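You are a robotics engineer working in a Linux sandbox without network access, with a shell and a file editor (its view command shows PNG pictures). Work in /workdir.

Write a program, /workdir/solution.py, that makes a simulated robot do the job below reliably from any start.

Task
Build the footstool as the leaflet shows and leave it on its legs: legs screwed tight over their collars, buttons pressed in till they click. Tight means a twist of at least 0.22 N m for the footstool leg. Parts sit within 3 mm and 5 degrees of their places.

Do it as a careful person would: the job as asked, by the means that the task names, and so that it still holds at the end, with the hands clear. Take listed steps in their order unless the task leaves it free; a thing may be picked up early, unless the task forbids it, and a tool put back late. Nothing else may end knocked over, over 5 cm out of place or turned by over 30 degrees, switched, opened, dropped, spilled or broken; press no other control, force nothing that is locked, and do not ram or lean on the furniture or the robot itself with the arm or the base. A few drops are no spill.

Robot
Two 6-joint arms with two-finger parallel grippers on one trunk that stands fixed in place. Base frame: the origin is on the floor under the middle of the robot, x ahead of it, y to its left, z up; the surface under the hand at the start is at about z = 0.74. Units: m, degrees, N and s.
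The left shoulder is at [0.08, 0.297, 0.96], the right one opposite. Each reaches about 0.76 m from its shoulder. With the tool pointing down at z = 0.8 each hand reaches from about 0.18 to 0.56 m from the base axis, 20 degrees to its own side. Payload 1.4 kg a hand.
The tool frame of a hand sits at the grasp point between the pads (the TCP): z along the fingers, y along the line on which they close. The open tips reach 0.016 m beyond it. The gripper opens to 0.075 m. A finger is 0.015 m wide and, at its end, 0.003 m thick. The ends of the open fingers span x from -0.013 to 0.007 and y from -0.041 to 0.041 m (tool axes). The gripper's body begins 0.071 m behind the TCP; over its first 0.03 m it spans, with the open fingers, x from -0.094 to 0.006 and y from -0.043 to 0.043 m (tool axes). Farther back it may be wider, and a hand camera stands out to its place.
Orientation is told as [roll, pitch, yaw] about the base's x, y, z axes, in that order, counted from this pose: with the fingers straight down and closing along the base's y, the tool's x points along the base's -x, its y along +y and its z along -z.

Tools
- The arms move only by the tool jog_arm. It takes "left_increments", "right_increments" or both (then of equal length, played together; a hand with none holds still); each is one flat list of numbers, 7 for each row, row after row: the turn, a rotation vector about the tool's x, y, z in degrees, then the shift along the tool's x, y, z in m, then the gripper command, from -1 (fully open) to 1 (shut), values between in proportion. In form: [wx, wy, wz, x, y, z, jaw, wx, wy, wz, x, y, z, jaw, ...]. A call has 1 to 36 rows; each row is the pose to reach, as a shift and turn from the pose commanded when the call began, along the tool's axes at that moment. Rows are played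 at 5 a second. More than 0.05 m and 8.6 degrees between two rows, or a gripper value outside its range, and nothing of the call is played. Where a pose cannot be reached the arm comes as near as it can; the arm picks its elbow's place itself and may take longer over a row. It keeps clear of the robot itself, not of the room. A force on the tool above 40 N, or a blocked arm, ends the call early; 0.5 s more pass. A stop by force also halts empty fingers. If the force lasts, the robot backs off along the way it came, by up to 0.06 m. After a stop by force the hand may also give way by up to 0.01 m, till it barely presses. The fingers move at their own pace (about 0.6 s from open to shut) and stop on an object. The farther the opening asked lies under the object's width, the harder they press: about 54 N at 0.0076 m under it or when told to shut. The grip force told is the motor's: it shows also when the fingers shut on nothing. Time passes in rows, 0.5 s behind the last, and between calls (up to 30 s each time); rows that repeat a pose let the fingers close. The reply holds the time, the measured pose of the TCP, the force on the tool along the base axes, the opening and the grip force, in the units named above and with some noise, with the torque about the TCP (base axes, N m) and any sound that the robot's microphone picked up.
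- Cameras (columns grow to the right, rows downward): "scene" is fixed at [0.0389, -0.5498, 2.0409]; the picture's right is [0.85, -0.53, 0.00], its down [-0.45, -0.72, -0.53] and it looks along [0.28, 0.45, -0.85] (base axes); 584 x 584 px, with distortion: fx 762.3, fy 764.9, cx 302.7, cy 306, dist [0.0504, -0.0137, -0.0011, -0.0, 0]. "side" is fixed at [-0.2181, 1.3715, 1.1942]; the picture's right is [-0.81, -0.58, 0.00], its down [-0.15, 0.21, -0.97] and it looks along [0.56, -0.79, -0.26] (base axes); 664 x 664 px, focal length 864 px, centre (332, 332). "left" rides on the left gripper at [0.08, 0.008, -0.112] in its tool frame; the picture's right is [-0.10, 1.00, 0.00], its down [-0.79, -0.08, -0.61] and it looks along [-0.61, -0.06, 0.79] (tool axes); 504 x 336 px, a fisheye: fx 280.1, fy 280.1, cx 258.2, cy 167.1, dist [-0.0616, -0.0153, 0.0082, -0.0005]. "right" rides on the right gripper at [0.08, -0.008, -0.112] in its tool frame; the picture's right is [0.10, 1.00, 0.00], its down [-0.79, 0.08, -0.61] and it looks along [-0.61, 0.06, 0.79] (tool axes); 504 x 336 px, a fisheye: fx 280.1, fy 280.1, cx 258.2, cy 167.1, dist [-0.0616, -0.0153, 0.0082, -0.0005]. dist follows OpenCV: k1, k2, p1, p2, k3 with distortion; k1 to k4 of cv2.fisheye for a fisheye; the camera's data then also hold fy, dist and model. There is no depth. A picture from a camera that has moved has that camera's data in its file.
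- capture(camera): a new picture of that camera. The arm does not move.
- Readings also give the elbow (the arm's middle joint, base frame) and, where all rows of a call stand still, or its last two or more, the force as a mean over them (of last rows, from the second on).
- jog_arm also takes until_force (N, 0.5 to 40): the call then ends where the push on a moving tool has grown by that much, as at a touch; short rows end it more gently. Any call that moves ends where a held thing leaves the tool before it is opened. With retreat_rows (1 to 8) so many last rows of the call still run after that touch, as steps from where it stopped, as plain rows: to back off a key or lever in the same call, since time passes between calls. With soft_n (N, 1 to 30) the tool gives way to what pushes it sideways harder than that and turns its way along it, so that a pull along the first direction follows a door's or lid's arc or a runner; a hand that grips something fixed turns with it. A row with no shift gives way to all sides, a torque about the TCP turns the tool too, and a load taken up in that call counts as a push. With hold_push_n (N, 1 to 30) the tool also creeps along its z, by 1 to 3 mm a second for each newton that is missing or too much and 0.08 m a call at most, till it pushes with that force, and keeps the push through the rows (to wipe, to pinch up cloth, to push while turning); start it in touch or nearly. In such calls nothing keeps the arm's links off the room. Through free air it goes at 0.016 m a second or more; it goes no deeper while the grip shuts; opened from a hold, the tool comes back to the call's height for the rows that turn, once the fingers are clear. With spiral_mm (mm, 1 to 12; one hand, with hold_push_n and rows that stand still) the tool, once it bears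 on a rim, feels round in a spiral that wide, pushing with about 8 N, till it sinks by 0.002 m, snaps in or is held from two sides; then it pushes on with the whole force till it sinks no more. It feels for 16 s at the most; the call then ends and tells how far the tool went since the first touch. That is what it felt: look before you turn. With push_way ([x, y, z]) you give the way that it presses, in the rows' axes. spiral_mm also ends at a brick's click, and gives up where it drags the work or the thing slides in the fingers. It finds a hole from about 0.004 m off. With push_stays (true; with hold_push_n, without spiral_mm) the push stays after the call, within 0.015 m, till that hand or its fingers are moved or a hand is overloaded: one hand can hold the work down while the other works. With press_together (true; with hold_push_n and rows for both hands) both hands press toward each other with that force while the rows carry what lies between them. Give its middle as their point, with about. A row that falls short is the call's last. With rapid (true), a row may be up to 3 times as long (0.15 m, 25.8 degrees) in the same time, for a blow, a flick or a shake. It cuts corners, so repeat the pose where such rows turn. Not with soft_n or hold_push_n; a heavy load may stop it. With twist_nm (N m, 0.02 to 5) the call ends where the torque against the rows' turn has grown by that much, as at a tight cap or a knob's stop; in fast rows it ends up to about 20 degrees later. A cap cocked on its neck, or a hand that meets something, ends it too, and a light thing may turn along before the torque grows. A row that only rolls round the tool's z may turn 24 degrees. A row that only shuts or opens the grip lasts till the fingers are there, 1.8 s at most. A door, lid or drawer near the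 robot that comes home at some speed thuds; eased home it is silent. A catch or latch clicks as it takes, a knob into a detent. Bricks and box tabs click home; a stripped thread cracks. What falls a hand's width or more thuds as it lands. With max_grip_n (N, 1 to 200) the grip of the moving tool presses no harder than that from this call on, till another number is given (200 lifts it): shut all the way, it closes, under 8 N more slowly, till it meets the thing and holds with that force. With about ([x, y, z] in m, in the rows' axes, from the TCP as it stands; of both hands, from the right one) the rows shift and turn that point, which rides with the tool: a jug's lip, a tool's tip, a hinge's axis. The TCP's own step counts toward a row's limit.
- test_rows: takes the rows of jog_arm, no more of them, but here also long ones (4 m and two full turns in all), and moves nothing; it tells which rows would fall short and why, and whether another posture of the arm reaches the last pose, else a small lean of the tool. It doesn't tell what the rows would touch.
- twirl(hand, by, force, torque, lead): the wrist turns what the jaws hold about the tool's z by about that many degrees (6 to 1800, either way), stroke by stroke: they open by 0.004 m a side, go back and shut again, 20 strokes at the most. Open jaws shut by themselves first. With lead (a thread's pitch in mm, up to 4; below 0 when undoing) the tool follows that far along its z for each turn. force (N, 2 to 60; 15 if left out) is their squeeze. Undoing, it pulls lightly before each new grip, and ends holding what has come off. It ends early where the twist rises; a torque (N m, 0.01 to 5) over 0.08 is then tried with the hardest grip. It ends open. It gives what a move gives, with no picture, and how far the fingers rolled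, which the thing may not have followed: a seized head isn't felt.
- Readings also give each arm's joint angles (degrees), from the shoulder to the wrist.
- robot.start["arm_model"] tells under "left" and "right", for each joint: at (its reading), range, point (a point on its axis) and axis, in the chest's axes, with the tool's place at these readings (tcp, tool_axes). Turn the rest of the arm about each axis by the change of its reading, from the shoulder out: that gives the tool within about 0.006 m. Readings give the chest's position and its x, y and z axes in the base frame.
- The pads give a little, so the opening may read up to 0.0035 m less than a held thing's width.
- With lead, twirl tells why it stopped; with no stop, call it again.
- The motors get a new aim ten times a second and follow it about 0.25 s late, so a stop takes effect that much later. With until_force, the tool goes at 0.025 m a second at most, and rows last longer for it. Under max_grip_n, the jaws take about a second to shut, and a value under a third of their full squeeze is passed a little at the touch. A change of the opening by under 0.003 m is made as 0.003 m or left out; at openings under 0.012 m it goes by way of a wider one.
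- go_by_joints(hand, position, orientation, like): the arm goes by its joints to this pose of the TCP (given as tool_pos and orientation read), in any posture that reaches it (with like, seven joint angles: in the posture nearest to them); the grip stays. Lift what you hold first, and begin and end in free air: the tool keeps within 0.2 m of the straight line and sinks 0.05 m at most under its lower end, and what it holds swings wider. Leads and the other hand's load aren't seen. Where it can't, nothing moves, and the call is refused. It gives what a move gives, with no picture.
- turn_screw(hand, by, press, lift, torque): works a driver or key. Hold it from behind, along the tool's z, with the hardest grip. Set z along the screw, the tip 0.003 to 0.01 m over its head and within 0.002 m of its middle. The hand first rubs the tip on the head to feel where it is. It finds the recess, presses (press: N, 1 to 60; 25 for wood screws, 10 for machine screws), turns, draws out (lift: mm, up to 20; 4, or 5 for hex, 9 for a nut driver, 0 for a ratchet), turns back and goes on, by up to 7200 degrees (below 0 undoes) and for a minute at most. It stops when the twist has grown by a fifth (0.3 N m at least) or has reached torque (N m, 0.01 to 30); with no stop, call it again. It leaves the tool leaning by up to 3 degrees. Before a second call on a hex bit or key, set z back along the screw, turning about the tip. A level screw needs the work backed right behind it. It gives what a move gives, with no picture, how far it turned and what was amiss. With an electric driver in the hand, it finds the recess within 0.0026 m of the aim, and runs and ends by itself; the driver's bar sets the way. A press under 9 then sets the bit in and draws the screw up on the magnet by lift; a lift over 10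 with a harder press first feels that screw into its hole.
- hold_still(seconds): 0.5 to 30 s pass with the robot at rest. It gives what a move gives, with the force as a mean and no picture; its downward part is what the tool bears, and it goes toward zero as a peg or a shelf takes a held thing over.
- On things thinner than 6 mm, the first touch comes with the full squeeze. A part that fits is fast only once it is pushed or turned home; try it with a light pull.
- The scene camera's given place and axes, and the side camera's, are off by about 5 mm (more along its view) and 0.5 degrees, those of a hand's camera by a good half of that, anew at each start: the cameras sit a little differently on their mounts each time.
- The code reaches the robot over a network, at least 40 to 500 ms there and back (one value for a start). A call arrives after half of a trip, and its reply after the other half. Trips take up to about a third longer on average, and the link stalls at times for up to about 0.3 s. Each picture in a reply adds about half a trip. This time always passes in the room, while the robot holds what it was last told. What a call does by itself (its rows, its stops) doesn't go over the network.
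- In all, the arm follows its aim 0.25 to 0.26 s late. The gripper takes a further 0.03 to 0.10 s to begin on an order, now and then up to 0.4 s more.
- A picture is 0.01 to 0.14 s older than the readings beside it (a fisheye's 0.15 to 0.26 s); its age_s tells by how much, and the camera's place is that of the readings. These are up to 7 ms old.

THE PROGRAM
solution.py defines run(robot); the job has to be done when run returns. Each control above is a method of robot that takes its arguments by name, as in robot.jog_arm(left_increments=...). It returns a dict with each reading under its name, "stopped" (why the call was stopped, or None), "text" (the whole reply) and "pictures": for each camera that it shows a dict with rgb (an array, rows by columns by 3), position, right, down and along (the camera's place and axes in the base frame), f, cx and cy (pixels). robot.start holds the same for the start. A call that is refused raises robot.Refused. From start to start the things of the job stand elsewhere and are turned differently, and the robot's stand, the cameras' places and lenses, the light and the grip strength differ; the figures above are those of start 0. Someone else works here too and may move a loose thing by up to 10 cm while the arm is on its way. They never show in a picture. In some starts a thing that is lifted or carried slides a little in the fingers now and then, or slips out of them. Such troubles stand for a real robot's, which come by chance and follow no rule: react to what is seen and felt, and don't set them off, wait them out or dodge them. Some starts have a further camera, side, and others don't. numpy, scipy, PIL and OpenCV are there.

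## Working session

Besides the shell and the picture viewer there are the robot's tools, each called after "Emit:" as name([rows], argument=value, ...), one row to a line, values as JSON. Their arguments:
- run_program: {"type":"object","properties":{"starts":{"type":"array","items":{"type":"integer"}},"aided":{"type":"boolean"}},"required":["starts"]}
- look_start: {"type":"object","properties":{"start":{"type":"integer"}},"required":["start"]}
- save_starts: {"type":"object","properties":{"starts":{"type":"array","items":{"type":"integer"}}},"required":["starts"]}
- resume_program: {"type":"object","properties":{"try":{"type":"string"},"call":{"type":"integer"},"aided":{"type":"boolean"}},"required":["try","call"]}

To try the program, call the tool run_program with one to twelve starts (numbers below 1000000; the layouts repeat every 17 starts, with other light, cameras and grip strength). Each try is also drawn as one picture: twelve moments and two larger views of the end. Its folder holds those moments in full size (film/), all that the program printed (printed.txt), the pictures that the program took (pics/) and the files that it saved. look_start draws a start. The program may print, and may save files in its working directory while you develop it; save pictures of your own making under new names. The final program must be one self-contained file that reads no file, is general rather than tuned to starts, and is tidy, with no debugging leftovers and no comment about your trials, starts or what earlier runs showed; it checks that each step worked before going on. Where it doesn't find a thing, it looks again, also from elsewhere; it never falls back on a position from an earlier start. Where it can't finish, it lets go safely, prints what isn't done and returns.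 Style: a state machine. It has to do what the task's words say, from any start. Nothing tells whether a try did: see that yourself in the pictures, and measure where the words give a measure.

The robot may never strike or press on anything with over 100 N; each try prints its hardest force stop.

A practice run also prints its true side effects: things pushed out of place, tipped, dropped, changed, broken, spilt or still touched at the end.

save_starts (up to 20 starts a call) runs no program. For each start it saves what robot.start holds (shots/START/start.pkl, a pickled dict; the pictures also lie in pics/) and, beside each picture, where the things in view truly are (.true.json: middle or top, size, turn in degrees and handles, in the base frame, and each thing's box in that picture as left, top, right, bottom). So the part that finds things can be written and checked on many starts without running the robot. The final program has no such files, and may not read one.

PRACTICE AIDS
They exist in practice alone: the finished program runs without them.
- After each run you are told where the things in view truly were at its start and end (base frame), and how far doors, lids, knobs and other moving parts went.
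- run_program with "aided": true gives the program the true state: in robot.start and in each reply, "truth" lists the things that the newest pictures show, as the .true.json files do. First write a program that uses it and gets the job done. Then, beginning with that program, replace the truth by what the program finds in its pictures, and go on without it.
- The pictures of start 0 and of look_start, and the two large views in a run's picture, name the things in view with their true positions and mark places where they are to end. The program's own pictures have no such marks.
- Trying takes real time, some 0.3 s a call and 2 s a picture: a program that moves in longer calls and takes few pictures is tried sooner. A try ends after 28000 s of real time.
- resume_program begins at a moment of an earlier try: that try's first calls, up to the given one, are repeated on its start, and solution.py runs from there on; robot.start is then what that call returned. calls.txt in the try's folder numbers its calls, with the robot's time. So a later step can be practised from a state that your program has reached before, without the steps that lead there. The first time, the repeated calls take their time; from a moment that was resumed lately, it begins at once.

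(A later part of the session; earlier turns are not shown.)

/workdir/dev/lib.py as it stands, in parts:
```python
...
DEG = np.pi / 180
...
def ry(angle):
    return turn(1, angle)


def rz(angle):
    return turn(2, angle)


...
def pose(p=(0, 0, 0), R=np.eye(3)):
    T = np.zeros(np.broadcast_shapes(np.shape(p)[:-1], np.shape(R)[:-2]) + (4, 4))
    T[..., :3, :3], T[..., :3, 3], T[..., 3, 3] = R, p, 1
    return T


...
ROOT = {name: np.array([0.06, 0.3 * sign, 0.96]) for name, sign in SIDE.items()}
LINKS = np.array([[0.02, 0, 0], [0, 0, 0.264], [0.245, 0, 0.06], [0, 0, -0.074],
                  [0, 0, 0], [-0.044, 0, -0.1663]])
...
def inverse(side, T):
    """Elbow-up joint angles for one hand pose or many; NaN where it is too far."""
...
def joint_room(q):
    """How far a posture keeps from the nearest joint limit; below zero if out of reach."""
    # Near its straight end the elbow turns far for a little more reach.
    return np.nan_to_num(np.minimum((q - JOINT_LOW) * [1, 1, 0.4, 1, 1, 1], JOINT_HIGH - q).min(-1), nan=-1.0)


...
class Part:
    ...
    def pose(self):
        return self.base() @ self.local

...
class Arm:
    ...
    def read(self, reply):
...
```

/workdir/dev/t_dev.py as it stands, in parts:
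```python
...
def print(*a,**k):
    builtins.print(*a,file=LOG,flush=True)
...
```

```bash
cd /workdir/dev; cat > /tmp/f.py <<'E'
exec(open('/workdir/dev/lib.py').read())
np.set_printoptions(precision=0,suppress=True,linewidth=200)
print(LINKS*1000,ROOT)
for p,z in ((94,.92),(85,.92),(78,.92),(90,.89),(75,.93),(65,.95)):
  print('pitch',p,'z',z,'rows r; cols heading 0,20,40,55,70,80')
  for r in (.25,.3,.35,.4,.45,.5,.55,.6):
    row=[]
    for h in (0,20,40,55,70,80):
        best=-99
        for s in (1,-1):
            R=rz(h*DEG)@ry(-p*DEG)@rz(s*np.pi/2)
            T=pose([ROOT['left'][0]+r,ROOT['left'][1],z],R)
            best=max(best,np.nan_to_num(joint_room(inverse('left',T))/DEG,nan=-99))
        row.append(best)
    print('  ',r,np.array(row),end='' if r in(.25,.35,.45,.55) else '\n')
E
python /tmp/f.py
```

```text
[[  20.    0.    0.]
 [   0.    0.  264.]
 [ 245.    0.   60.]
 [   0.    0.  -74.]
 [   0.    0.    0.]
 [ -44.    0. -166.]] {'left': array([0., 0., 1.]), 'right': array([ 0., -0.,  1.])}
pitch 94 z 0.92 rows r; cols heading 0,20,40,55,70,80
   0.25 [-99. -79. -74. -19. -17. -20.]   0.3 [-77. -54. -46. -91. -28. -29.]
   0.35 [-50. -38. -31. -47. -42. -39.]   0.4 [-34. -26. -20. -26. -62. -50.]
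   0.45 [-22. -16. -10. -12. -91. -57.]   0.5 [-12.  -7.  -1.  -1. -59. -57.]
   0.55 [ -3.   2.   9.  10. -38. -57.]   0.6 [  6.  11.  17.  11. -15. -57.]
pitch 85 z 0.92 rows r; cols heading 0,20,40,55,70,80
   0.25 [-99. -30.   2.   0.  -4. -11.]   0.3 [-46. -19.   9.  -2.  -5. -15.]
   0.35 [-24. -11.   9.   1.  -5. -20.]   0.4 [-12.  -3.  13.   4.  -3. -25.]
   0.45 [ -3.   4.  18.   7.  -2. -31.]   0.5 [  5.  11.  24.   9.  -2. -41.]
   0.55 [ 12.  19.  26.  11.  -2. -57.]   0.6 [ 20.  26.  23.  12. -26. -57.]
pitch 78 z 0.92 rows r; cols heading 0,20,40,55,70,80
   0.25 [-24. -12.   7.   6.   2.  -5.]   0.3 [-14.  -3.  13.   5.   7.  -5.]
   0.35 [-3.  6. 17.  7.  7. -9.]   0.4 [  7.  16.  21.   9.   5. -15.]
   0.45 [ 13.  21.  24.  11.   5. -21.]   0.5 [ 19.  27.  26.  12.   5. -28.]
   0.55 [ 24.  31.  28.  14. -52. -57.]   0.6 [ 24.  30.  22.  12. -46. -57.]
pitch 90 z 0.89 rows r; cols heading 0,20,40,55,70,80
   0.25 [-99. -73. -44.   1.  -6. -11.]   0.3 [-77. -52. -32. -21. -13. -19.]
   0.35 [-51. -36. -21. -12. -21. -27.]   0.4 [-34. -24. -12.  -3. -30. -36.]
   0.45 [-21. -13.  -3.   5. -39. -47.]   0.5 [-11.  -4.   6.   8.  -6. -57.]
   0.55 [ -1.   5.  15.  10.  -4. -57.]   0.6 [  8.  14.  22.  15.  -3. -57.]
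pitch 75 z 0.93 rows r; cols heading 0,20,40,55,70,80
   0.25 [-18.  -8.  10.   9.   5.  -4.]   0.3 [-12.  -1.  15.   8.  11.  -8.]
   0.35 [ -2.   8.  19.   9.   9. -10.]   0.4 [  9.  19.  23.  11.   8. -14.]
   0.45 [ 21.  30.  25.  13.   8. -28.]   0.5 [ 25.  33.  27.  14.   8. -35.]
   0.55 [ 25.  33.  28.  16. -54. -57.]   0.6 [ 24.  29.  21.  10. -49. -57.]
pitch 65 z 0.95 rows r; cols heading 0,20,40,55,70,80
   0.25 [-4.  4. 20. 18. 12.  0.]   0.3 [-0.  9. 24. 18. 18.  1.]
   0.35 [ 8. 17. 27. 19. 18.  0.]   0.4 [17. 26. 29. 21. 18. -4.]
   0.45 [ 27.  37.  31.  22.  16. -16.]   0.5 [ 26.  38.  31.  22.   5. -48.]
   0.55 [ 26.  32.  25.  14. -56. -52.]   0.6 [ 25.  26.  17. -21. -53. -57.]
```

```bash
cd /workdir/dev; sed -n '/^def chain/,/^def inverse/p;/^def joint_room/,$p' src/00_head.py; cat src/65_screw.py
```

```text
def chain(side, q):
    """Hand pose, and each joint's place, axis and link rotation, for one posture or many."""
    q = np.asarray(q, float)
    p = np.broadcast_to(ROOT[side], q.shape[:-1] + (3,))
    R = np.eye(3)
    places, axes, links = [], [], []
    for j, axis in enumerate(JOINT_AXES):
        R = R @ turn(axis, q[..., j])
        places.append(p)
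        axes.append(R[..., axis])
        links.append(R)
        p = p + R @ LINKS[j]
    return pose(p, R), np.stack(places, -2), np.stack(axes, -2), np.stack(links, -3)


def forward(side, q):
    return chain(side, q)[0]


def jacobian(side, q, point=None):
    T, places, axes, _ = chain(side, q)
    point = T[:3, 3] if point is None else point
    return np.vstack([cross(axes, point - places).T, axes.T])


def inverse(side, T):
def joint_room(q):
    """How far a posture keeps from the nearest joint limit; below zero if out of reach."""
    # Near its straight end the elbow turns far for a little more reach.
    return np.nan_to_num(np.minimum((q - JOINT_LOW) * [1, 1, 0.4, 1, 1, 1], JOINT_HIGH - q).min(-1), nan=-1.0)


def weight_torques(side, q):
    """Roughly what the arm's own weight puts on each joint, in N m."""
    T, p, axes, _ = chain(side, q)
    torque = np.zeros(6)
    for mass, centre, joints in ((1.5, (p[1] + p[2]) / 2, 2), (1.0, (p[2] + p[3]) / 2, 3),
                                 (0.45, (p[3] + p[4]) / 2, 4), (0.4, p[4], 5),
                                 (0.7, p[4] - 0.07 * T[:3, 2], 6)):
        moment = cross(centre - p[:joints], -9.81 * mass * Z)
        torque[:joints] += np.sum(moment * axes[:joints], 1)
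    return torque


# ---------------------------------------------------------------- the arms as they are

class Errors:
    """How an arm and its camera differ from their readings: values found from pictures."""

    ZERO, FLEX, PLAY, HANG = slice(0, 6), slice(6, 12), slice(12, 18), slice(18, 24)
    STRAY, STAND, MOUNT = slice(24, 30), slice(30, 36), slice(36, 42)
    SIZE = 42
    USUAL = np.r_[np.zeros(6), 0, 0.05, 0, 0.5, 0.78, 0, -0.12, -0.06, -0.04, -0.03, -0.05, -0.09,
                  0, 0, 0, 0.12, 0.27, 0, np.zeros(6), 0, 0, 0, 0, -0.8, 0, np.zeros(6)] * DEG
    SPREAD = np.r_[np.r_[0.5, 0.6, 1.1, 3.2, 2.2, 2.5, 0.001, 0.05, 0.1, 0.25, 0.2, 0.001, [0.05] * 6,
                         0.001, 0.04, 0.001, 0.1, 0.12, 0.001,
                         0.06, 0.06, 0.06, 0.1, 0.12, 0.15] * DEG,
                   [30 * MM] * 3, np.r_[0.25, 0.45, 0.1] * DEG,
                   [2.5 * MM] * 3, [0.3 * DEG] * 3]

    def __init__(self, side, mount):
        self.side = side
        self.drawn_mount = mount
        self.values, self.spread = self.USUAL.copy(), self.SPREAD.copy()
        self.last_seen = np.zeros(6)

    def correct(self, step):
        self.values = self.values + step

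    def joint_effects(self, q, slack, load):
        torque = weight_torques(self.side, q) + load
        return np.hstack([np.eye(6), np.diag(torque), np.diag(slack),
                          np.diag(np.tanh(torque / 0.15)), np.eye(6)])

    def stand(self):
        root = pose(ROOT[self.side])
        return moved(root, self.values[self.STAND]) @ inv(root)

    def mount(self):
        return moved(self.drawn_mount, self.values[self.MOUNT])

    def joints(self, q, slack, load=0.0):
        return q + self.joint_effects(q, slack, load) @ self.values[:30]

    def readings(self, posture, slack, load):
        q = posture - self.values[self.ZERO]
        return q + posture - self.joints(q, slack, load)

    def hand(self, q, slack, load=0.0):
        return self.stand() @ forward(self.side, self.joints(q, slack, load))

    def camera(self, q, slack, load=0.0):
        """The camera's pose, and the twist that each value gives it."""
        hand = self.hand(q, slack, load)
        camera = hand @ self.mount()
        eye = camera[:3, 3]
        effects = np.hstack([jacobian(self.side, self.joints(q, slack, load), eye)
                             @ self.joint_effects(q, slack, load),
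                             lever(eye - ROOT[self.side]), np.kron(np.eye(2), hand[:3, :3])])
        return camera, effects

    def hand_effects(self, point, *posture):
        """The twist about a point that each value gives the hand."""
        camera, effects = self.camera(*posture)
        effects[:, self.MOUNT] = 0
        return lever(point - camera[:3, 3]) @ effects


# ---------------------------------------------------------------- screwing a leg on

class Screwing:
    """Turns a leg down its bolt in strokes, slowly and by feel near the thread's end, then tightens it."""

    OPENING, GRIP, FREE_TURN, TIGHT = 0.044, 30, 1330 * DEG, 0.34

    def __init__(self, handler, leg):
        self.handler, self.world, self.leg = handler, handler.world, leg
        options = []
        yaws = np.arange(-180, 181, 5) * DEG
        for self.arm in handler.arms:
            space = Space(self.world, self.arm, [leg], alone=True)
            for self.pitch in np.array([10, 0, -10, -18, -26, -34, -42, -50, -58]) * DEG:
                postures = self.arm.reach(self.hand(yaws))
                free = (space.room(postures, self.OPENING) > 0.012) & (self.arm.room(postures) > 7 * DEG)
                for run in np.split(np.arange(len(yaws)), np.flatnonzero(~free)):
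                    run = yaws[run[free[run]]]
                    if len(run) > 5:
                        merit = min(run[-1] - run[0], 200 * DEG) + self.pitch
                        options.append((merit, self.arm, self.pitch, run[-1], run[0]))
        if not options:
            raise Trouble(f"no hand can turn the {leg}")
        _, self.arm, self.pitch, self.first, self.last = max(options, key=lambda option: option[0])

    def hand(self, yaw):
        R = rz(yaw) @ ry(self.pitch)
        return pose(carry(self.leg.pose, 0.038 * Z) - R @ NIP, R)

    def yaw(self):
        middle = (self.first + self.last) / 2
        return middle + heading(rz(-middle) @ self.arm.pose[:3, :3] @ ry(-self.pitch))

    def sweep(self, end, step=15 * DEG, **options):
        start = self.yaw()
        count = int(abs(end - start) / step) + 2
        steps = np.minimum(1, np.minimum(np.arange(count) + 1, np.arange(count)[::-1] + 0.7) / 2)
        postures = self.arm.reach(self.hand(start + (end - start) * np.cumsum(steps) / steps.sum()))
        if self.arm.room(postures).min() < 0:
            raise Trouble(f"the {self.leg} has moved out of reach")
        self.arm.follow(postures, rapid=step > 7 * DEG, rest=1, **options)

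    def shut(self, squeeze):
        self.arm.grip(0, max_grip_n=squeeze)
        if not 0.022 < self.arm.opening < 0.034:
            raise Trouble(f"the fingers missed the {self.leg}")

    def twist(self):
        arm = self.arm
        return (arm.torque + cross(arm.pose[:3, 3] - self.leg.place, arm.force))[2]

    def watch(self):
        self.world.doubt(self.leg.bearer, 2 * NUDGED)
        self.world.doubt(self.leg, np.eye(6)[2] * MM)
        if not self.handler.look(self.arm, self.leg.bearer, self.leg) and not self.handler.look(self.arm, self.leg):
            raise Trouble(f"the {self.leg} is not seen on its bolt")

    def run(self):
        arm, leg, middle = self.arm, self.leg, (self.first + self.last) / 2
        print("screw", arm.side, self.pitch / DEG, self.first / DEG, self.last / DEG)  # DEV
        before = leg.bearer.pose  # DEV
        self.handler.travel(arm, Space(self.world, arm).way_off(self.hand(middle), 0.045, self.OPENING), self.OPENING)
        self.watch()
        arm.glide(self.hand(middle))
        while not leg.fast:
            if leg.turned > 2.2 * self.FREE_TURN:
                raise Trouble(f"the {leg} turns without getting tight")
            if self.stroke():
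                self.tighten(middle + 10 * DEG)
        print("frame moved", gap(before, leg.bearer.pose) / U6)  # DEV
        self.handler.rise(arm, 0.045)

    def stroke(self):
        """Go back, grip, turn and let go. Tells whether the turn met resistance."""
        arm, leg = self.arm, self.leg
        self.sweep(self.first)
        arm.settle(self.hand(self.first), 4 * MM)
        m1 = arm.miss(self.hand(self.first)) / MM  # DEV
        self.shut(self.GRIP)
        free_end = max(self.last, self.first - self.FREE_TURN + leg.turned)
        if free_end < self.first - 30 * DEG:
            self.sweep(free_end, free=False)
        if free_end > self.last + 15 * DEG:
            self.sweep(self.last, 5 * DEG, free=False, twist_nm=0.15)
        leg.turned += self.first - self.yaw()
        resisted, astray = arm.reply["stopped"] or self.twist() > 0.25, arm.miss(self.hand(self.yaw()))
        print("stroke %.0f twist %.2f" % (leg.turned / DEG, self.twist()), m1, astray / MM, arm.force, arm.opening)  # DEV
        arm.grip(self.OPENING)
        if norm(astray) > 6 * MM:
            self.watch()
        return resisted

    def tighten(self, yaw):
        """Turn on in small steps with the hardest grip, bearing down so that the frame stays."""
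        arm = self.arm
        self.sweep(yaw + 4 * DEG)
        self.watch()
        arm.glide(self.hand(yaw))
        unloaded, twists = self.twist(), []
        self.shut(200)
        arm.burden_at = NIP
        while len(twists) < 8 and not self.leg.fast:
            yaw -= 3 * DEG
            arm.glide(self.hand(yaw), 0.004, burden=6 * Z, free=False)
            twists.append(self.twist() - unloaded)
            self.leg.fast = len(twists) > 2 and min(twists[-2:]) > self.TIGHT
        arm.follow([arm.posture], burden=np.zeros(3), free=False, rest=0)
        arm.grip(self.OPENING)
        self.watch()
        print("tighten", round(unloaded, 2), np.array(twists), "leg height %.1f" % (self.leg.local[2, 3] / MM + 85.5))  # DEV
```

```bash
cd /workdir/runs; echo A; grep -B12 -A3 '^STOP' 020_start6/log.txt | cut -c1-520; echo B; grep -B14 'clear_bench: the button' 020_start1/log.txt | cut -c1-200;  grep -B9 'clear_bench: the fingers' 020_start14/log.txt | cut -c1-200; echo; grep -h -A2 '^put down' 020_start*/log.txt | grep -v see | cut -c1-100 | paste - - - | cut -c1-160 | head -40
```

```text
A
 see 84 l [ 0.76 -0.3   0.44] sla:0.96/5
seen [ 1.07 -2.55 31.4  -0.69 -0.27 -0.06]
 see 86 l [-0.07 -0.7   0.1 ] sla:0.93/8
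put down [ 0.58 -1.15  1.35  0.13 -0.5   0.29] [ 0.3 -0.1  1.2]
 see 92 l [0.6  0.18 0.23] 
released [-1.   -0.62 -0.08 -0.01  0.02 -0.14]
=== clear_bench call 93 t 159 cpu 12
shift button at [0.214, -0.263, 0.758] right cost 0.4 pitch 0 [ 0.43 -0.39  0.76] 0
 see 96 r [-1.37 -0.16 -0.25] !but:0.20/-1
lost sight of the button at [0.214, -0.263, 0.758]
clear_bench: the button at [0.214, -0.263, 0.758] is no longer there
=== clear_bench call 97 t 167 cpu 13
STOP ['time: 168.7', "right hand out of reach, approached as far as the arm can: row 1 (row 1: the arm would meet the robot's body; short by 0.032 m and 4.0 degrees)", "right joints allow a turn about the tool's z of: [50.0, -20.0]"] [ 12.92   3.21  57.73 -59.09   1.3    1.19] [ 10.67 -34.45  42.31 -17.8    5.07  20.03] [ 0.5 -0.7  0.3]
clear_bench: the right arm was stopped: out of reach
=== clear_bench call 99 t 170 cpu 13
clear_bench: it found no way there; nothing moved
B
shift button at [0.316, 0.107, 0.758] left cost 0.1 pitch 0 [0.23 0.63 0.76] -0
 see 41 l [-0.58  0.6  -0.6 ] 
  nudge [ -0.46  -3.82 -12.06]
  nudge [ -2.     0.   -11.12]
  nudge [ -0.08  -0.04 -10.77]
grasp miss [ 1.25 -1.4  -0.71]
grip 0.0246 21.4
lifted [-1.87  0.12 36.01  0.01  0.03 -0.28] [ 0.1  0.5 -2.1] [-0.21  0.    0.11 -0.2   0.08  0.39]
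 see 48 l [ 0.86 -0.39  0.07] but:0.72/12
seen [-1.41 -1.18 34.42  3.97 -1.5  -0.28]
 see 50 l [ 1.73 -0.16  1.17] but:0.76/12
put down [-0.21 -0.51 -1.18 -0.09 -0.07  0.6 ] [0.  0.5 2. ]
 see 56 l [ 0.11 -0.48 -0.01] !but:0.47/-1
lost sight of the button at [0.23, 0.629, 0.758]
clear_bench: the button at [0.23, 0.629, 0.758] did not stay where it was put
released [ 7.4   9.69  0.02 -0.02 -0.   -0.04]
=== clear_bench call 57 t 106 cpu 9
shift button at [0.336, 0.024, 0.758] left cost 0.2 pitch 0 [0.34 0.41 0.76] 0
 see 60 l [-0.17  0.82 -0.11] 
  nudge [ -1.07  -2.97 -12.17]
  nudge [ -1.45  -2.03 -12.08]
  nudge [ -0.18  -0.59 -12.54]
grasp miss [ 1.49 -1.44  0.72]
grip 0.0116 16.4
clear_bench: the fingers missed the button at [0.336, 0.024, 0.758]
--
=== clear_bench call 72 t 130 cpu 9
 see 74 l [0.11 0.07 0.26] !but:0.50/-1
 see 76 l [-0.63 -0.45 -0.28] 
  find button tilt 45 [ 311.18 -355.39  753.68] match 0.74
shift button at [0.311, -0.355, 0.754] right cost 0.5 pitch 35 [ 0.52 -0.38  0.76] -58
 see 79 r [ 0.36 -0.64  0.11] !but:0.29/-1 !but:0.40/-1
  nudge [  0.66  -0.76 -13.02]
grasp miss [ 0.78 -0.95  0.5 ]
grip 0.0 20.4
clear_bench: the fingers missed the button at [0.31, -0.364, 0.754]

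put down [-0.    0.64  1.08  0.25 -0.13  0.07] [0.  0.3 2.7]	released [ 1.04 -1.88 -0.07  0.02  0.01  0.01]	--
put down [-0.91  1.22  0.58  0.15  0.27  0.02] [ 0.6 -0.5  1.4]	lost sight of the button at [0.529, -0.044, 0.758]	--
put down [-0.87 -2.19 -3.03 -0.36  0.26  0.07] [-0.6 -1.7  1.5]	released [-1.   -3.46 -0.27 -0.03  0.02 -0.17]	--
put down [ 0.37  1.25  0.89  0.16  0.15 -0.2 ] [-0.3  0.3  1.4]	released [-0.57  0.21  0.01 -0.    0.04 -0.05]	--
put down [ 1.47 -2.62  0.    0.    0.03 -0.17] [0.2 0.2 1.3]	released [-1.71 -0.23 -0.16  0.    0.03 -0.21]	--
put down [-1.05  1.07  2.25  0.08  0.32 -0.25] [-0.4 -1.5  3.3]	released [-0.39  1.04  0.45  0.    0.   -0.03]	--
put down [-0.21 -0.51 -1.18 -0.09 -0.07  0.6 ] [0.  0.5 2. ]	lost sight of the button at [0.23, 0.629, 0.758]	--
put down [ 1.4  -0.27  0.93  0.18 -0.21 -0.06] [-0.1 -0.6  1.3]	released [-0.24 -0.83 -0.12 -0.    0.    0.1 ]	--
put down [-0.26  0.06  0.35  0.19 -0.27 -0.07] [0.4 0.3 1.1]	released [-0.57  0.03 -0.09 -0.01  0.    0.07]	--
put down [-0.58 -0.83  0.2  -0.17 -0.21  0.1 ] [1.9 0.  0. ]	released [ 0.6   0.37  0.15 -0.06 -0.06 -0.01]	--
put down [ 0.49  0.96  0.74 -0.03 -0.18  0.33] [-0.9  0.1  3.5]	released [ 1.    1.8   0.19 -0.07 -0.   -0.17]	--
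put down [ 0.47  1.07  0.38  0.12 -0.03  0.17] [-0.3  0.8  1.6]	released [ 1.24  1.2   0.03 -0.02 -0.02 -0.06]	--
put down [ 0.34 -0.64 -0.49 -0.22 -0.24 -0.1 ] [-1.   1.4  3.5]	lost sight of the button at [0.425, -0.331, 0.758]	--
put down [ 2.45 -0.1   1.39 -0.04 -0.39 -0.33] [0.9 0.6 1.1]	released [13.62 10.71 -0.12  0.05 -0.04 -0.59]	--
put down [-1.55 -0.93 -2.55  0.06  0.54 -0.02] [-3.4 -1.1  1.3]	released [-0.78  1.09 -0.31  0.01  0.    0.3 ]	--
put down [ 2.09 -0.87  0.56 -0.16 -0.35 -0.37] [-0.6  1.  -3.8]	released [-1.67 -4.91  0.08 -0.05 -0.06 -0.05]	--
put down [ 1.23 -0.79  0.26 -0.07  0.01 -0.09] [0.4 0.4 2.3]	released [ 7.4   9.69  0.02 -0.02 -0.   -0.04]	--
put down [ 1.68 -0.17  0.85  0.05 -0.21 -0.12] [-0.1  0.6  1.7]	released [ 0.46 10.52 -0.03  0.04  0.    0.18]	--
put down [ 1.43  2.57  3.28  0.16 -0.34  0.29] [0.7 0.3 2. ]	released [ 0.99 -0.24 -0.11 -0.    0.04 -0.14]	--
put down [-0.45  1.36 -0.56  0.19  0.09  0.04] [ 0.3  0.1 -3.4]	released [ 0.81 -0.64 -0.08 -0.01 -0.04  0.04]	--
put down [20.49 18.48 24.46  4.79 -5.22 -0.66] [-0.5 -1.9  5.2]	lost sight of the leg at [0.34, 0.033, 0.805]	--
put down [-0.14  1.41  1.5   0.06 -0.05  0.21] [-0.5 -0.3  4.7]	released [ 0.46  1.87  0.13 -0.07  0.   -0.12]	--
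put down [-0.78  1.23  1.46  0.34 -0.29  0.47] [ 0.5 -0.6  2.3]	released [-0.39  6.27  0.62  0.    0.02 -0.07]	--
put down [ 2.73  2.25  1.28  0.32 -0.54 -0.02] [0.  1.  2.1]	released [-1.09 -0.42 -0.14 -0.01  0.02  0.03]	--
put down [ 3.47  2.34  0.74  0.54 -0.39  0.31] [ 0.  -0.1  1. ]	released [-0.8  -1.45 -0.08 -0.01  0.   -0.2 ]	--
put down [ 2.39  2.09  1.38  0.36 -0.57  0.28] [-0.7 -0.4  1.3]	released [-0.88  0.79 -0.18  0.02  0.01  0.19]	--
put down [ 1.03 15.1  21.06  4.05 -1.55  2.23] [-0.2 -1.7  6.3]	released [ -8.56 -33.31  -0.31   0.     0.    -0.03]	--
put down [-0.15  2.2  -0.13  0.19 -0.05  0.42] [-0.1 -0.7  0.6]	released [ 0.19  0.9   0.01  0.07  0.06 -0.01]	--
put down [-1.84 -1.79  8.71 -0.18  0.33  0.61] [1.  0.7 8.3]	released [ 3.87 -0.25 -0.01 -0.05  0.02  0.07]	--
put down [-2.25  0.26 -1.65 -0.23  0.55  0.45] [-0.3  0.2  1.7]	released [-2.55 -1.15 -0.3  -0.03  0.03  0.09]	--
put down [ 0.39 -0.71 -1.25 -0.13 -0.23 -0.06] [0.2 0.1 1.2]	released [-0.84 -0.92 -0.09  0.01  0.    0.4 ]	--
put down [-0.41  1.95  0.5  -0.03  0.02  0.15] [1.  0.  1.1]	released [-0.64 -1.43 -0.2   0.    0.    0.14]	--
put down [-0.56  0.74 -0.32 -0.11 -0.07  0.24] [ 1.  -0.7 -2.3]	released [ 0.62 -0.05 -0.05 -0.06 -0.12  0.02]	--
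put down [ 2.12  1.92  0.78  0.58 -0.46  0.03] [1.4 0.1 2. ]	released [ 2.6   2.32  0.11 -0.02 -0.   -0.18]	--
put down [ 3.09  3.95  0.76  0.59 -0.62  0.64] [-2.  -2.   0.7]	released [-0.23  5.21 -0.06 -0.02  0.01 -0.01]	--
put down [ 0.05  0.44 -0.45  0.13  0.21  0.18] [-1.6  0.3  4.3]	released [ 1.79 -0.75 -0.14 -0.01  0.02  0.01]	--
put down [ 1.77  0.57  0.91  0.2  -0.09  0.14] [ 0.4 -0.8  0.7]	released [-0.41 -0.01 -0.08 -0.01  0.01  0.27]	--
put down [ 0.77 -0.67  0.06  0.06  0.06 -0.17] [0.3 0.6 0.8]	released [-0.48 -1.03 -0.05  0.01 -0.    0.17]	--
put down [ 0.62  0.04  1.18  0.04 -0.2   0.18] [ 0.6 -0.6  4.7]	released [ 1.23  2.26  0.23 -0.06 -0.    0.12]	--
put down [ 2.21  0.05 -0.95  0.04 -0.32 -0.03] [0.5 1.  2.6]	released [ 0.91  0.47 -0.18  0.    0.03  0.03]	--
```

```bash
cd /workdir/dev; grep -n -A4 '^BUTTON = \|^LEG = \|^COLLAR = ' src/05_parts.py | cut -c1-170 | head -14; cat m.py; ls ../runs/020_start14/o0[5-9]*.jpg | xargs -n1 basename | tr '\n' ' '; sed -n '/call 57 /,/shift slat/p' ../runs/020_start14/log.txt | grep -v nudge | cut -c1-150; python m.py 020_start14 3 .5 60 69 71 74 76 79
```

```text
189:COLLAR = Shape("collar", "brass", [cone(-0.004, 0.004, 0.021, 0.021)],
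190-               [rim(0.0211, 0.004, Z), rim(0.0211, -0.004, -Z)],
191-               blurred=[rim(0.0211, 0.004, Z), rim(0.0211, 0.004, -Z)])
192:LEG = Shape("leg", "wood", [cone(-0.065, 0.065, 0.02, 0.0125)],
193-            [rim(0.0168, -0.062, -Z, 28, 0.003), rim(0.0095, 0.0623, Z, 28, 0.003)],
194-            taper=(-0.065, 0.065, 0.02, 0.0125))
195:BUTTON = Shape("button", "yellow", [cone(-0.004, 0.004, 0.013, 0.013), cone(-0.018, 0, 0.003, 0.003)],
196-               [rim(0.0125, 0.0035, Z, 40, 0.0005), rim(0.0125, -0.0035, -Z, 40, 0.0005)],
197-               blurred=[rim(0.0111, 0.0, Z, 40, 0.002), rim(0.0109, -0.002, -Z, 40, 0.002)])
198-SEATS = {COLLAR: pose(BOLTS - 0.004 * Z, rx(np.pi)),
199-         LEG: pose(BOLTS - 0.073 * Z, rx(np.pi)),
import sys,cv2,numpy as np
# m.py dir cols scale n1 n2 ... (overlay numbers or file names)
d=sys.argv[1]; cols=int(sys.argv[2]); z=float(sys.argv[3])
ims=[cv2.imread(f'/workdir/runs/{d}/'+('o%03d.jpg'%int(n) if n.isdigit() else n)) for n in sys.argv[4:]]
h,w=ims[0].shape[:2]
ims=[cv2.resize(i,(int(w*z),int(h*z)),interpolation=cv2.INTER_AREA if z<1 else cv2.INTER_CUBIC) for i in ims]
while len(ims)%cols: ims.append(ims[0]*0)
cv2.imwrite('/workdir/view/a.png',np.vstack([np.hstack(ims[i:i+cols]) for i in range(0,len(ims),cols)]))
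o050.jpg o056.jpg o060.jpg o071.jpg o074.jpg o076.jpg o079.jpg o088.jpg o091.jpg o093.jpg o096.jpg === clear_bench call 57 t 106 cpu 9
shift button at [0.336, 0.024, 0.758] left cost 0.2 pitch 0 [0.34 0.41 0.76] 0
 see 60 l [-0.17  0.82 -0.11] 
grasp miss [ 1.49 -1.44  0.72]
grip 0.0116 16.4
clear_bench: the fingers missed the button at [0.336, 0.024, 0.758]
=== clear_bench call 66 t 123 cpu 9
shift button at [0.336, 0.024, 0.758] left cost 0.7 pitch 10 [0.34 0.41 0.76] 0
 see 71 l [0.43 0.46 0.22] !but:0.25/-1
lost sight of the button at [0.336, 0.024, 0.758]
clear_bench: the button at [0.336, 0.024, 0.758] is no longer there
=== clear_bench call 72 t 130 cpu 9
 see 74 l [0.11 0.07 0.26] !but:0.50/-1
 see 76 l [-0.63 -0.45 -0.28] 
  find button tilt 45 [ 311.18 -355.39  753.68] match 0.74
shift button at [0.311, -0.355, 0.754] right cost 0.5 pitch 35 [ 0.52 -0.38  0.76] -58
 see 79 r [ 0.36 -0.64  0.11] !but:0.29/-1 !but:0.40/-1
grasp miss [ 0.78 -0.95  0.5 ]
grip 0.0 20.4
clear_bench: the fingers missed the button at [0.31, -0.364, 0.754]
=== clear_bench call 83 t 154 cpu 11
shift button at [0.31, -0.364, 0.754] right cost 1.2 pitch 35 [ 0.52 -0.38  0.76] -61
 see 88 r [ 0.35 -0.05  0.04] !but:0.05/-1 !but:0.35/-1 !but:0.50/-1 !col:1.00/71
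lost sight of the button at [0.31, -0.364, 0.754]
clear_bench: the button at [0.31, -0.364, 0.754] is no longer there
=== clear_bench call 89 t 160 cpu 12
 see 91 r [-1.06  0.75 -0.45] !but:0.55/-1 !col:0.25/-1
 see 93 r [-0.22 -0.09 -0.4 ] !but:0.38/-1 !col:0.17/-1
  find button tilt 45 [ 644.98 -428.22  753.63] match 0.68
shift slat at [0.349, 0.161, 0.746] left cost 0.6 pitch 20 [0.5 0.5 0.8] -2[ WARN:0@0.009] global loadsave.cpp:275 findDecoder imread_('/workdir/runs/020_start14/o069.jpg'): can't open/read file: check file path/integrity
Traceback (most recent call last):
  File "/workdir/dev/m.py", line 6, in <module>
    ims=[cv2.resize(i,(int(w*z),int(h*z)),interpolation=cv2.INTER_AREA if z<1 else cv2.INTER_CUBIC) for i in ims]
         ~~~~~~~~~~^^^^^^^^^^^^^^^^^^^^^^^^^^^^^^^^^^^^^^^^^^^^^^^^^^^^^^^^^^^^^^^^^^^^^^^^^^^^^^^^
cv2.error: OpenCV(4.12.0) /io/opencv/modules/imgproc/src/resize.cpp:4208: error: (-215:Assertion failed) !ssize.empty() in function 'resize'
```

```bash
cd /workdir/dev; python m.py 020_start14 3 .6 60 71 74 76 79 88; cat src/35_search.py
```

```text
# ---------------------------------------------------------------- finding things

CELL = 0.003
CHART = grid(0.08 + CELL * np.arange(312), -0.75 + CELL * np.arange(600), [TABLE]).reshape(312, 600, 3)
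ASKEW = np.r_[[4 * MM] * 3, [12 * DEG] * 3]


class Lie:
    """A way for a part to lie on the table, with the levels at which its cross-sections are looked for."""

    def __init__(self, shape, tilt, height, levels, headings=(0,), spread=RESTING, axis=1):
        self.shape, self.levels, self.spread = shape, levels, spread
        self.poses = pose(height * Z, rz(np.array(headings) * DEG) @ turn(axis, tilt * DEG))

    def stencil(self, T, level):
        """Weights that are high where a colour fills the cross-section and not what surrounds it."""
        half = int((self.shape.radius + 0.012) / CELL)
        steps = CELL * np.arange(-half, half + 1)
        inside = self.shape.distance(carry(inv(T), grid(steps, steps, [level]))) < -0.5 * MM
        inside = np.uint8(inside.reshape(len(steps), -1))
        around = cv2.dilate(inside, disc(9)) - cv2.dilate(inside, disc(3))
        return np.float32(inside / inside.sum() - around / around.sum())


HALF_TURN, FULL_TURN = np.arange(0, 180, 5), np.arange(0, 360, 8)
LIES = (Lie(FRAME, 180, FRAME_HALF, [0.02], HALF_TURN),
        Lie(STOOL, 0, 0.1505, [0.158], HALF_TURN),
        Lie(STOOL, 180, FRAME_HALF, [0.02, 0.1], HALF_TURN),
        Lie(STOOL, 86.1, 0.1006, [0.02, 0.1, 0.175], FULL_TURN, axis=0),
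        Lie(STOOL, 86.1, 0.1405, [0.02, 0.14, 0.255], FULL_TURN),
        Lie(FOOTSTOOL, 0, 0.1865, [0.2], HALF_TURN),
        Lie(PAD, 0, 0.0305, [0.045], HALF_TURN, RESTING * [1, 1, 3, 1, 1, 1]),
        Lie(RACK, 0, 0.009, [0.014], HALF_TURN),
        Lie(SLAT, 0, 0.0055, [0.008], HALF_TURN),
        Lie(LEG, 0, 0.065, [0.012, 0.06, 0.12]),
        Lie(LEG, 93.3, 0.0162, [0.016], FULL_TURN, RESTING * [1, 1, 2, 4, 4, 2]),
        Lie(COLLAR, 0, 0.004, [0.006]),
        Lie(BUTTON, 0, 0.018, [0.018]),
        Lie(BUTTON, 0, 0.026, [0.026]),
        Lie(BUTTON, 45, 0.0135, [0.0135], np.arange(0, 360, 45), RESTING * [1, 1, 3, 12, 12, 6]),
        Lie(BUTTON, 180, 0.004, [0.004], spread=RESTING * [1, 1, 3, 30, 30, 1]),
        Lie(BUTTON, 0, 0.024, [0.024], spread=ASKEW))


def prism(outline, low, high, up=Z):
    """A body that rises from the convex hull of points on the table."""
    corners = cv2.convexHull(np.float32(outline[:, :2]))
    corners = np.pad(cv2.approxPolyDP(corners, 0.004, True)[:, 0], ((0, 0), (0, 1)))
    normals, corners = cross(np.roll(corners, -1, 0) - corners, up), corners + low * Z
    return Solid(np.vstack([corners, corners + (high - low) * up]), np.vstack([normals, Z, -Z]))


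def obstacle(solid):
    return Shape("obstacle", None, [solid], [np.zeros((0, 10))]), np.eye(4)


class Search:
    """Finds things by laying pictures over one another, as if seen from above."""

    def __init__(self, world, views):
        self.world, self.views = world, views

    def spread_out(self, level):
        """For each view, the pixels of the chart's cells at a level, and how well it sees them."""
        coarse = cv2.resize(CHART, None, fx=0.25, fy=0.25) + level * Z
        for view in self.views:
            data = np.dstack([view.project(coarse), norm(coarse - view.pose[:3, 3])])
            data = cv2.resize(np.float32(data), None, fx=4, fy=4)
            pixels, distance = data[..., :2], data[..., 2]
            yield view, pixels, view.free(pixels) * (distance < 0.65) * (0.3 / distance) ** 2

    def covered(self, view, but):
        """The pixels that known parts account for."""
        mask = np.zeros_like(view.gripper)
        for part in set(self.world.parts) - set(but):
            for solid in part.shape.solids:
                corners = carry(part.pose, solid.corners)
                pixels = view.project((corners + corners[:, None]).reshape(-1, 3) / 2 if len(corners) < 9 else corners)
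                if view.inside(pixels, -80).any():
                    cv2.fillConvexPoly(mask, cv2.convexHull(np.int32(pixels.round())), 1)
        return cv2.dilate(mask, disc(5))

    def layer(self, colour, level, covered):
        total, weights = 0.02, 0.1
        for view, pixels, weight in self.spread_out(level):
            weight = weight * (sample(covered[view], pixels, cv2.INTER_NEAREST) == 0)
            total = total + weight * (view.shows("warm", pixels) + view.shows(colour, pixels)) / 2
            weights = weights + weight
        return np.float32(total / weights)

    def bare_table(self):
        votes = sum((weight > 0) * view.shows("table", pixels) for view, pixels, weight in self.spread_out(0))
        bare = cv2.morphologyEx(np.uint8(votes > 0.9), cv2.MORPH_OPEN, disc(5))
        _, labels, stats, _ = cv2.connectedComponentsWithStats(bare)
        return bare, labels == 1 + stats[1:, cv2.CC_STAT_AREA].argmax()

    def find_table(self):
        self.world.table = prism(CHART[self.bare_table()[1]], 0, 2)

    def find_fixtures(self):
        """What else covers a good piece of the table is the leaflet, which leans back. It is kept clear of."""
        cells = CHART.reshape(-1, 3)
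        unknown = (self.bare_table()[0].ravel() == 0) & (self.world.table.distance(cells) < 0)
        for shape, T in self.world.bodies():
            unknown[unknown] = shape.distance(carry(inv(T), cells[unknown])) > 0.02
        unknown = cv2.morphologyEx(np.uint8(unknown.reshape(CHART.shape[:2])), cv2.MORPH_OPEN, np.ones((19, 19)))
        count, labels = cv2.connectedComponents(unknown)
        for label in range(1, count):
            solid = prism(CHART[labels == label], TABLE, TABLE + 0.3, Z + 0.3 * X)
            if all(solid.distance(part.place) > 0 for part in self.world.parts):
                self.world.fixtures.append(obstacle(solid))

    def confirm(self, shape, T, spread):
        """Fit a part that is thought to lie here to the views that show it best. Gives its match and pose."""
        others = self.world.bodies()
        ranks = []
        for view in self.views:
            distance = norm(T[:3, 3] - view.pose[:3, 3])
            if distance < 0.6 + shape.radius and view.inside(view.project(T[:3, 3]), -1000 * shape.radius):
                share = Trace(view, shape, T, others).share
                ranks += [(share / distance, view)] * int(share > 0.3)
        P, own, matches = np.diag(spread ** 2), np.diag(np.repeat([1.0 * MM, 0.3 * DEG], 3) ** 2), []
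        for _, view in sorted(ranks, key=lambda rank: -rank[0])[:4]:
            trace = Trace(view, shape, T, others)
            if trace.fit(P + own):
                H = trace.rows
                S = H @ (P + own) @ H.T + np.eye(6)
                gain = np.linalg.solve(S, H @ P).T
                T, P = moved(T, gain @ trace.misfit), P - gain @ H @ P
                trace.match -= 0.005 * trace.misfit @ np.linalg.solve(S, trace.misfit)
            matches.append(trace.match)
        return (sum(matches) + 0.15) / (len(matches) + 0.3), T

    def is_free(self, shape, T):
        """Whether a part could be here: on the table, and not within something else."""
        bodies = self.world.bodies() + self.world.fixtures
        return (self.world.table.distance(T[:3, 3]) < 0
                and all(other.distance(carry(inv(at), T[:3, 3])) > (7 * MM if other is shape else -MM)
                        for other, at in bodies))

    def spots(self, lie, covered):
        """The poses in which a part may lie this way, by the colours alone, a few for each spot."""
        shape = lie.shape
        layers = [self.layer(shape.colour, level, covered) for level in lie.levels]
        merit, which = np.zeros(CHART.shape[:2]), np.zeros(CHART.shape[:2], int)
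        for i, T in enumerate([pose(lie.poses[0, :3, 3])] if shape is BUTTON else lie.poses):
            fill = np.mean([cv2.filter2D(layer, -1, lie.stencil(T, level))
                            for layer, level in zip(layers, lie.levels)], 0)
            merit, which = np.maximum(merit, fill), np.where(fill > merit, i, which)
        for _ in range(self.world.missing(shape) + 8):
            cell = np.unravel_index(merit.argmax(), merit.shape)
            if merit[cell] > 0.22:
                yield shifted(lie.poses if shape is BUTTON else lie.poses[[which[cell]]], CHART[cell])
            cv2.circle(merit, (int(cell[1]), int(cell[0])), int(min(0.03, shape.radius) / CELL), 0, -1)

    def find(self, *shapes, least=0.68):
        """Enter the parts of these shapes that are missing from the world and show in the views."""
        found, fits = [], []

        def take(match, lie, T):
            if match > least and self.world.missing(lie.shape) and self.is_free(lie.shape, T):
                print("  find", lie.shape.name, "tilt %d" % (lean(T) / DEG), T[:3, 3] / MM, "match %.2f" % match)  # DEV
                found.append(self.world.add(lie.shape, T, lie.spread))

        for shape in filter(self.world.missing, shapes):
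            covered = {view: self.covered(view, self.world.of(COLLAR) * (shape is BUTTON)) for view in self.views}
            for lie in (lie for lie in LIES if lie.shape is shape and self.world.missing(shape)):
                for guesses in self.spots(lie, covered):
                    if self.world.missing(shape) and self.is_free(shape, guesses[0]):
                        match, T = max((self.confirm(shape, T, lie.spread) for T in guesses), key=lambda fit: fit[0])
                        fits.append((match - 0.04 * (lie.spread is not RESTING), lie, T))
                        if fits[-1][0] > 0.85:
                            take(*fits.pop())
        for fit in sorted(fits, key=lambda fit: -fit[0]):
            take(*fit)
        return found

    def find_all(self):
        return [part for shapes in ((FRAME, STOOL, FOOTSTOOL, PAD, RACK), (LEG, SLAT), (BUTTON, COLLAR),
                                   (LEG, COLLAR, BUTTON))
                for part in self.find(*shapes)]
```

View /workdir/view/a.png

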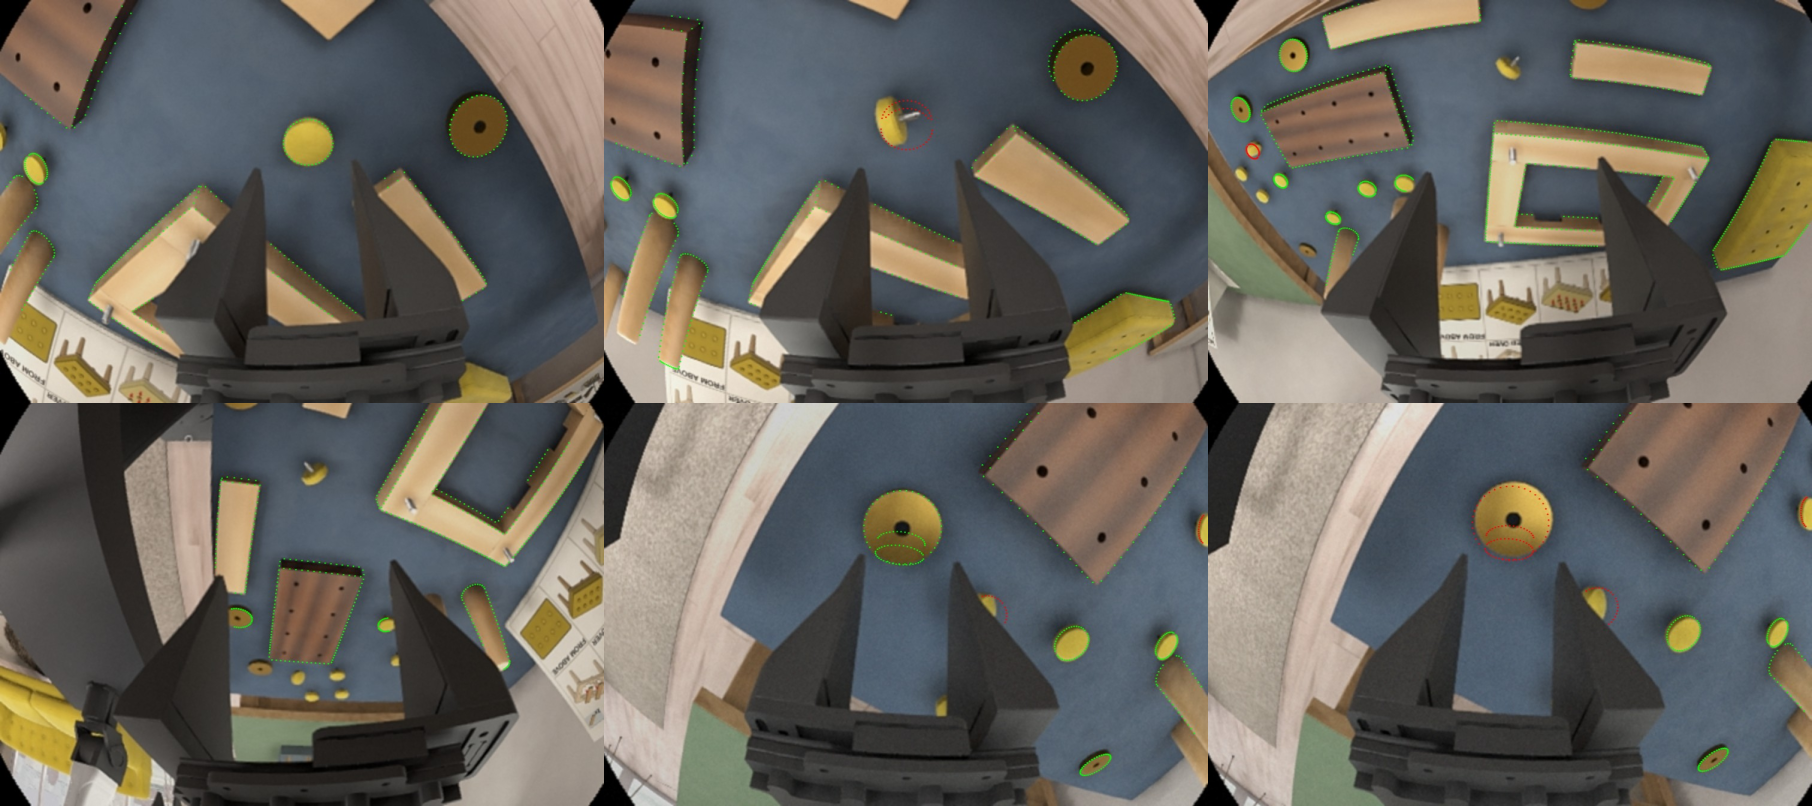

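```bash
cd /workdir/runs; f(){ grep -v nudge | cut -c1-${1:-170}; }; echo 12; grep -B22 -A8 '^STOP' 020_start12/log.txt | f; echo 14; grep -B12 'lost sight of the leg' 020_start14/log.txt | f; echo 15;  grep -m1 -B10 -A10 '^STOP' 020_start15/log.txt | f 420; echo 4; grep -m1 -B8 -A8 '^legs:' 020_start4/log.txt | f
```

```text
12
seen [ 9.01 -6.54 37.18 -0.32 -2.22  0.08]
 see 127 l [-0.65  0.39  0.14] leg:0.56/9
 see 132 l [ 1.38 -0.42  1.81] leg:0.72/1
in hand [ -4.58  -0.69 -21.52] lean 2.9
  feel [ 15.43 -10.23  17.24] [-1.6  1.5 18.6]
 see 144 l [0.8  0.54 0.21] leg:0.56/8
in hand [ -6.2   -0.53 -20.32] lean 1.3
  feel [ 29.7  -22.42  21.14] [ 0.1  2.1 16.4]
 see 156 l [ 0.85 -1.04  1.37] leg:0.57/31
 see 157 l [ 0.13 -0.03  0.16] leg:0.63/0
legs: the leg at [0.446, 0.032, 0.869] or its place is not seen as expected
=== legs call 158 t 327 cpu 19
STOP ['time: 332.0', "left joints allow a turn about the tool's z of: [120.0, -110.0]", 'stopped in row 10 (left hand): the held thing left the tool; the commanded pose i
legs: the left arm was stopped: stopped in row 10 (left hand): the held thing left the tool; the commanded pose is now the measured one
=== legs call 161 t 334 cpu 20
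lost sight of the leg at [0.533, 0.312, 0.805]
 see 164 l [-1.61 -0.88 -2.22] !fra:0.48/-1 pad:0.84/32
 see 166 l [ 0.06 -1.43 -0.39] !fra:0.51/-1 !pad:0.62/122
 see 168 l [-0.6  -0.91 -0.42] !fra:0.50/-1 !sla:0.48/-1 sla:0.81/27 !pad:0.63/82
 see 171 r [-0.16  0.47  0.29] !fra:0.71/102 !col:0.54/-1
 see 173 r [-0.04 -0.45  0.  ] !col:0.33/-1
14
fetch leg at [0.602, -0.126, 0.805] right cost 2.7 pitch 35 [0.32 0.02 0.8 ]
 see 153 r [1.26 1.65 1.41] 
grasp miss [-1.34 -0.41  0.95]
grip 0.0317 52.0
lifted [-1.34 -0.71 21.88 -0.39  1.32  0.02] [-0.9  0.7 -2.7] [-0.18 -0.16  0.   -0.14 -0.01 -0.  ]
 see 160 r [ 0.13 -0.3  -0.31] 
seen [-1.21 -1.03 21.56 -0.47  1.33  0.01]
 see 162 r [ 0.21 -0.41 -1.28] leg:1.00/0
put down [20.49 18.48 24.46  4.79 -5.22 -0.66] [-0.5 -1.9  5.2]
 see 168 r [ 1.13 -1.22 -0.14] !leg:0.19/-1
lost sight of the leg at [0.34, 0.033, 0.805]
15
fetch leg at [0.518, -0.102, 0.805] right cost 3.0 pitch 40 False
 see 99 r [-0.64 -1.78 -0.91] 
grasp miss [ 1.23 -0.31  0.21]
grip 0.0317 57.6
lifted [-1.69  1.18 34.52 -0.08 -0.25  0.34] [ 0.5 -0.1 -2.3] [ 0.15  0.24 -0.26 -0.05  0.06  0.2 ]
 see 104 r [ 0.28 -0.38 -0.25] leg:0.65/13
seen [ 8.54  6.82 21.84 -1.27  2.9  12.29]
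 see 106 r [-0.6   1.18  0.28] !leg:0.39/-1
slid True [-32.53  -4.27 -45.09] 17.630863544221594
STOP ['time: 204.6', "right joints allow a turn about the tool's z of: [110.0, -120.0]", 'stops so far: 1', 'stopped in row 4 (right hand): the arm was blocked; the commanded pose is now the measured one'] [  30.08   36.9     1.9  -100.72    4.7    -3.92] [  30.35   34.14    0.15 -105.55    8.03   -6.08] [ 0.2 -0.1  0. ]
legs: the right arm was stopped: stopped in row 4 (right hand): the arm was blocked; the commanded pose is now the measured one
=== legs call 110 t 206 cpu 14
 see 114 r [ 1.17 -1.28 -1.05] fra:0.70/46 !pad:0.45/-1 leg:0.68/33
put down [ 1.03 15.1  21.06  4.05 -1.55  2.23] [-0.2 -1.7  6.3]
 see 120 r [0.11 0.47 1.23] leg:1.00/41
released [ -8.56 -33.31  -0.31   0.     0.    -0.03]
fetch leg at [0.64, -0.144, 0.806] right cost 3.3 pitch 40 False
 see 122 r [-0.94  1.17 -2.14] fra:0.72/54 leg:0.65/47 but:1.00/46 but:1.00/34
4
  feel [-0.7  -0.54  2.49] [1.3 0.2 1. ]
lowered [-0.34 -0.44  4.77 -0.42  0.48  0.01] [ 0.6 -0.2  2.9]
 see 310 r [-0.31 -0.19 -0.28] !sla:0.47/-1
released [-1.12  0.16  0.23 -0.4   0.14  0.24]
=== legs call 311 t 551 cpu 25
screw left 10.0 100.0 -135.0
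 see 314 l [-0.03 -0.47  0.44] !leg:0.36/-1
 see 315 l [-0.22  0.13 -0.03] !leg:0.36/-1
legs: the leg at [0.339, 0.228, 0.842] is not seen on its bolt
=== legs call 316 t 564 cpu 26
screw left 10.0 100.0 -135.0
 see 318 l [ 0.14 -0.23  0.14] !leg:0.41/-1
 see 319 l [-0.28  0.07 -0.06] !leg:0.41/-1
legs: the leg at [0.339, 0.228, 0.842] is not seen on its bolt
=== legs call 320 t 567 cpu 26
screw left 10.0 100.0 -135.0
 see 325 l [ 0.1   0.05 -0.01] !leg:0.44/-1
```

```bash
cd /workdir/dev; grep -B12 'see 127' ../runs/020_start12/log.txt | grep -v nudge | cut -c1-150; python m.py 020_start12 3 .6 125 127 132 144 ../020_start4/o310.jpg ../020_start4/o314.jpg ../020_start15/o104.jpg ../020_start15/o106.jpg ../020_start14/o162.jpg; sed -n '163,169p' ../runs/020_start14/calls.txt | cut -c1-200
```

```text
put down [ 2.09 -0.87  0.56 -0.16 -0.35 -0.37] [-0.6  1.  -3.8]
 see 117 l [ 0.06  0.1  -0.31] 
released [-1.67 -4.91  0.08 -0.05 -0.06 -0.05]
=== legs call 118 t 257 cpu 17
fetch leg at [0.568, 0.016, 0.805] left cost 1.2 pitch 28 False
 see 120 l [ 0.28  0.03 -0.14] !rac:0.00/-1
grasp miss [-0.68  1.35 -0.11]
grip 0.0307 59.7
lifted [ 6.86 -4.78 42.82 -0.78 -1.39 -0.01] [-0.2  0.1 -2.5] [-0.27 -0.42  0.26 -0.25 -0.23  0.11]
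 see 125 l [ 0.21  0.12 -0.6 ] leg:0.70/28
seen [ 9.01 -6.54 37.18 -0.32 -2.22  0.08]
 see 127 l [-0.65  0.39  0.14] leg:0.56/9
163 290.7 s jog_arm
164 292.7 s jog_arm
165 293.6 s jog_arm
166 294.6 s jog_arm
167 296.7 s jog_arm
168 296.8 s capture
169 298.2 s hold_still
```

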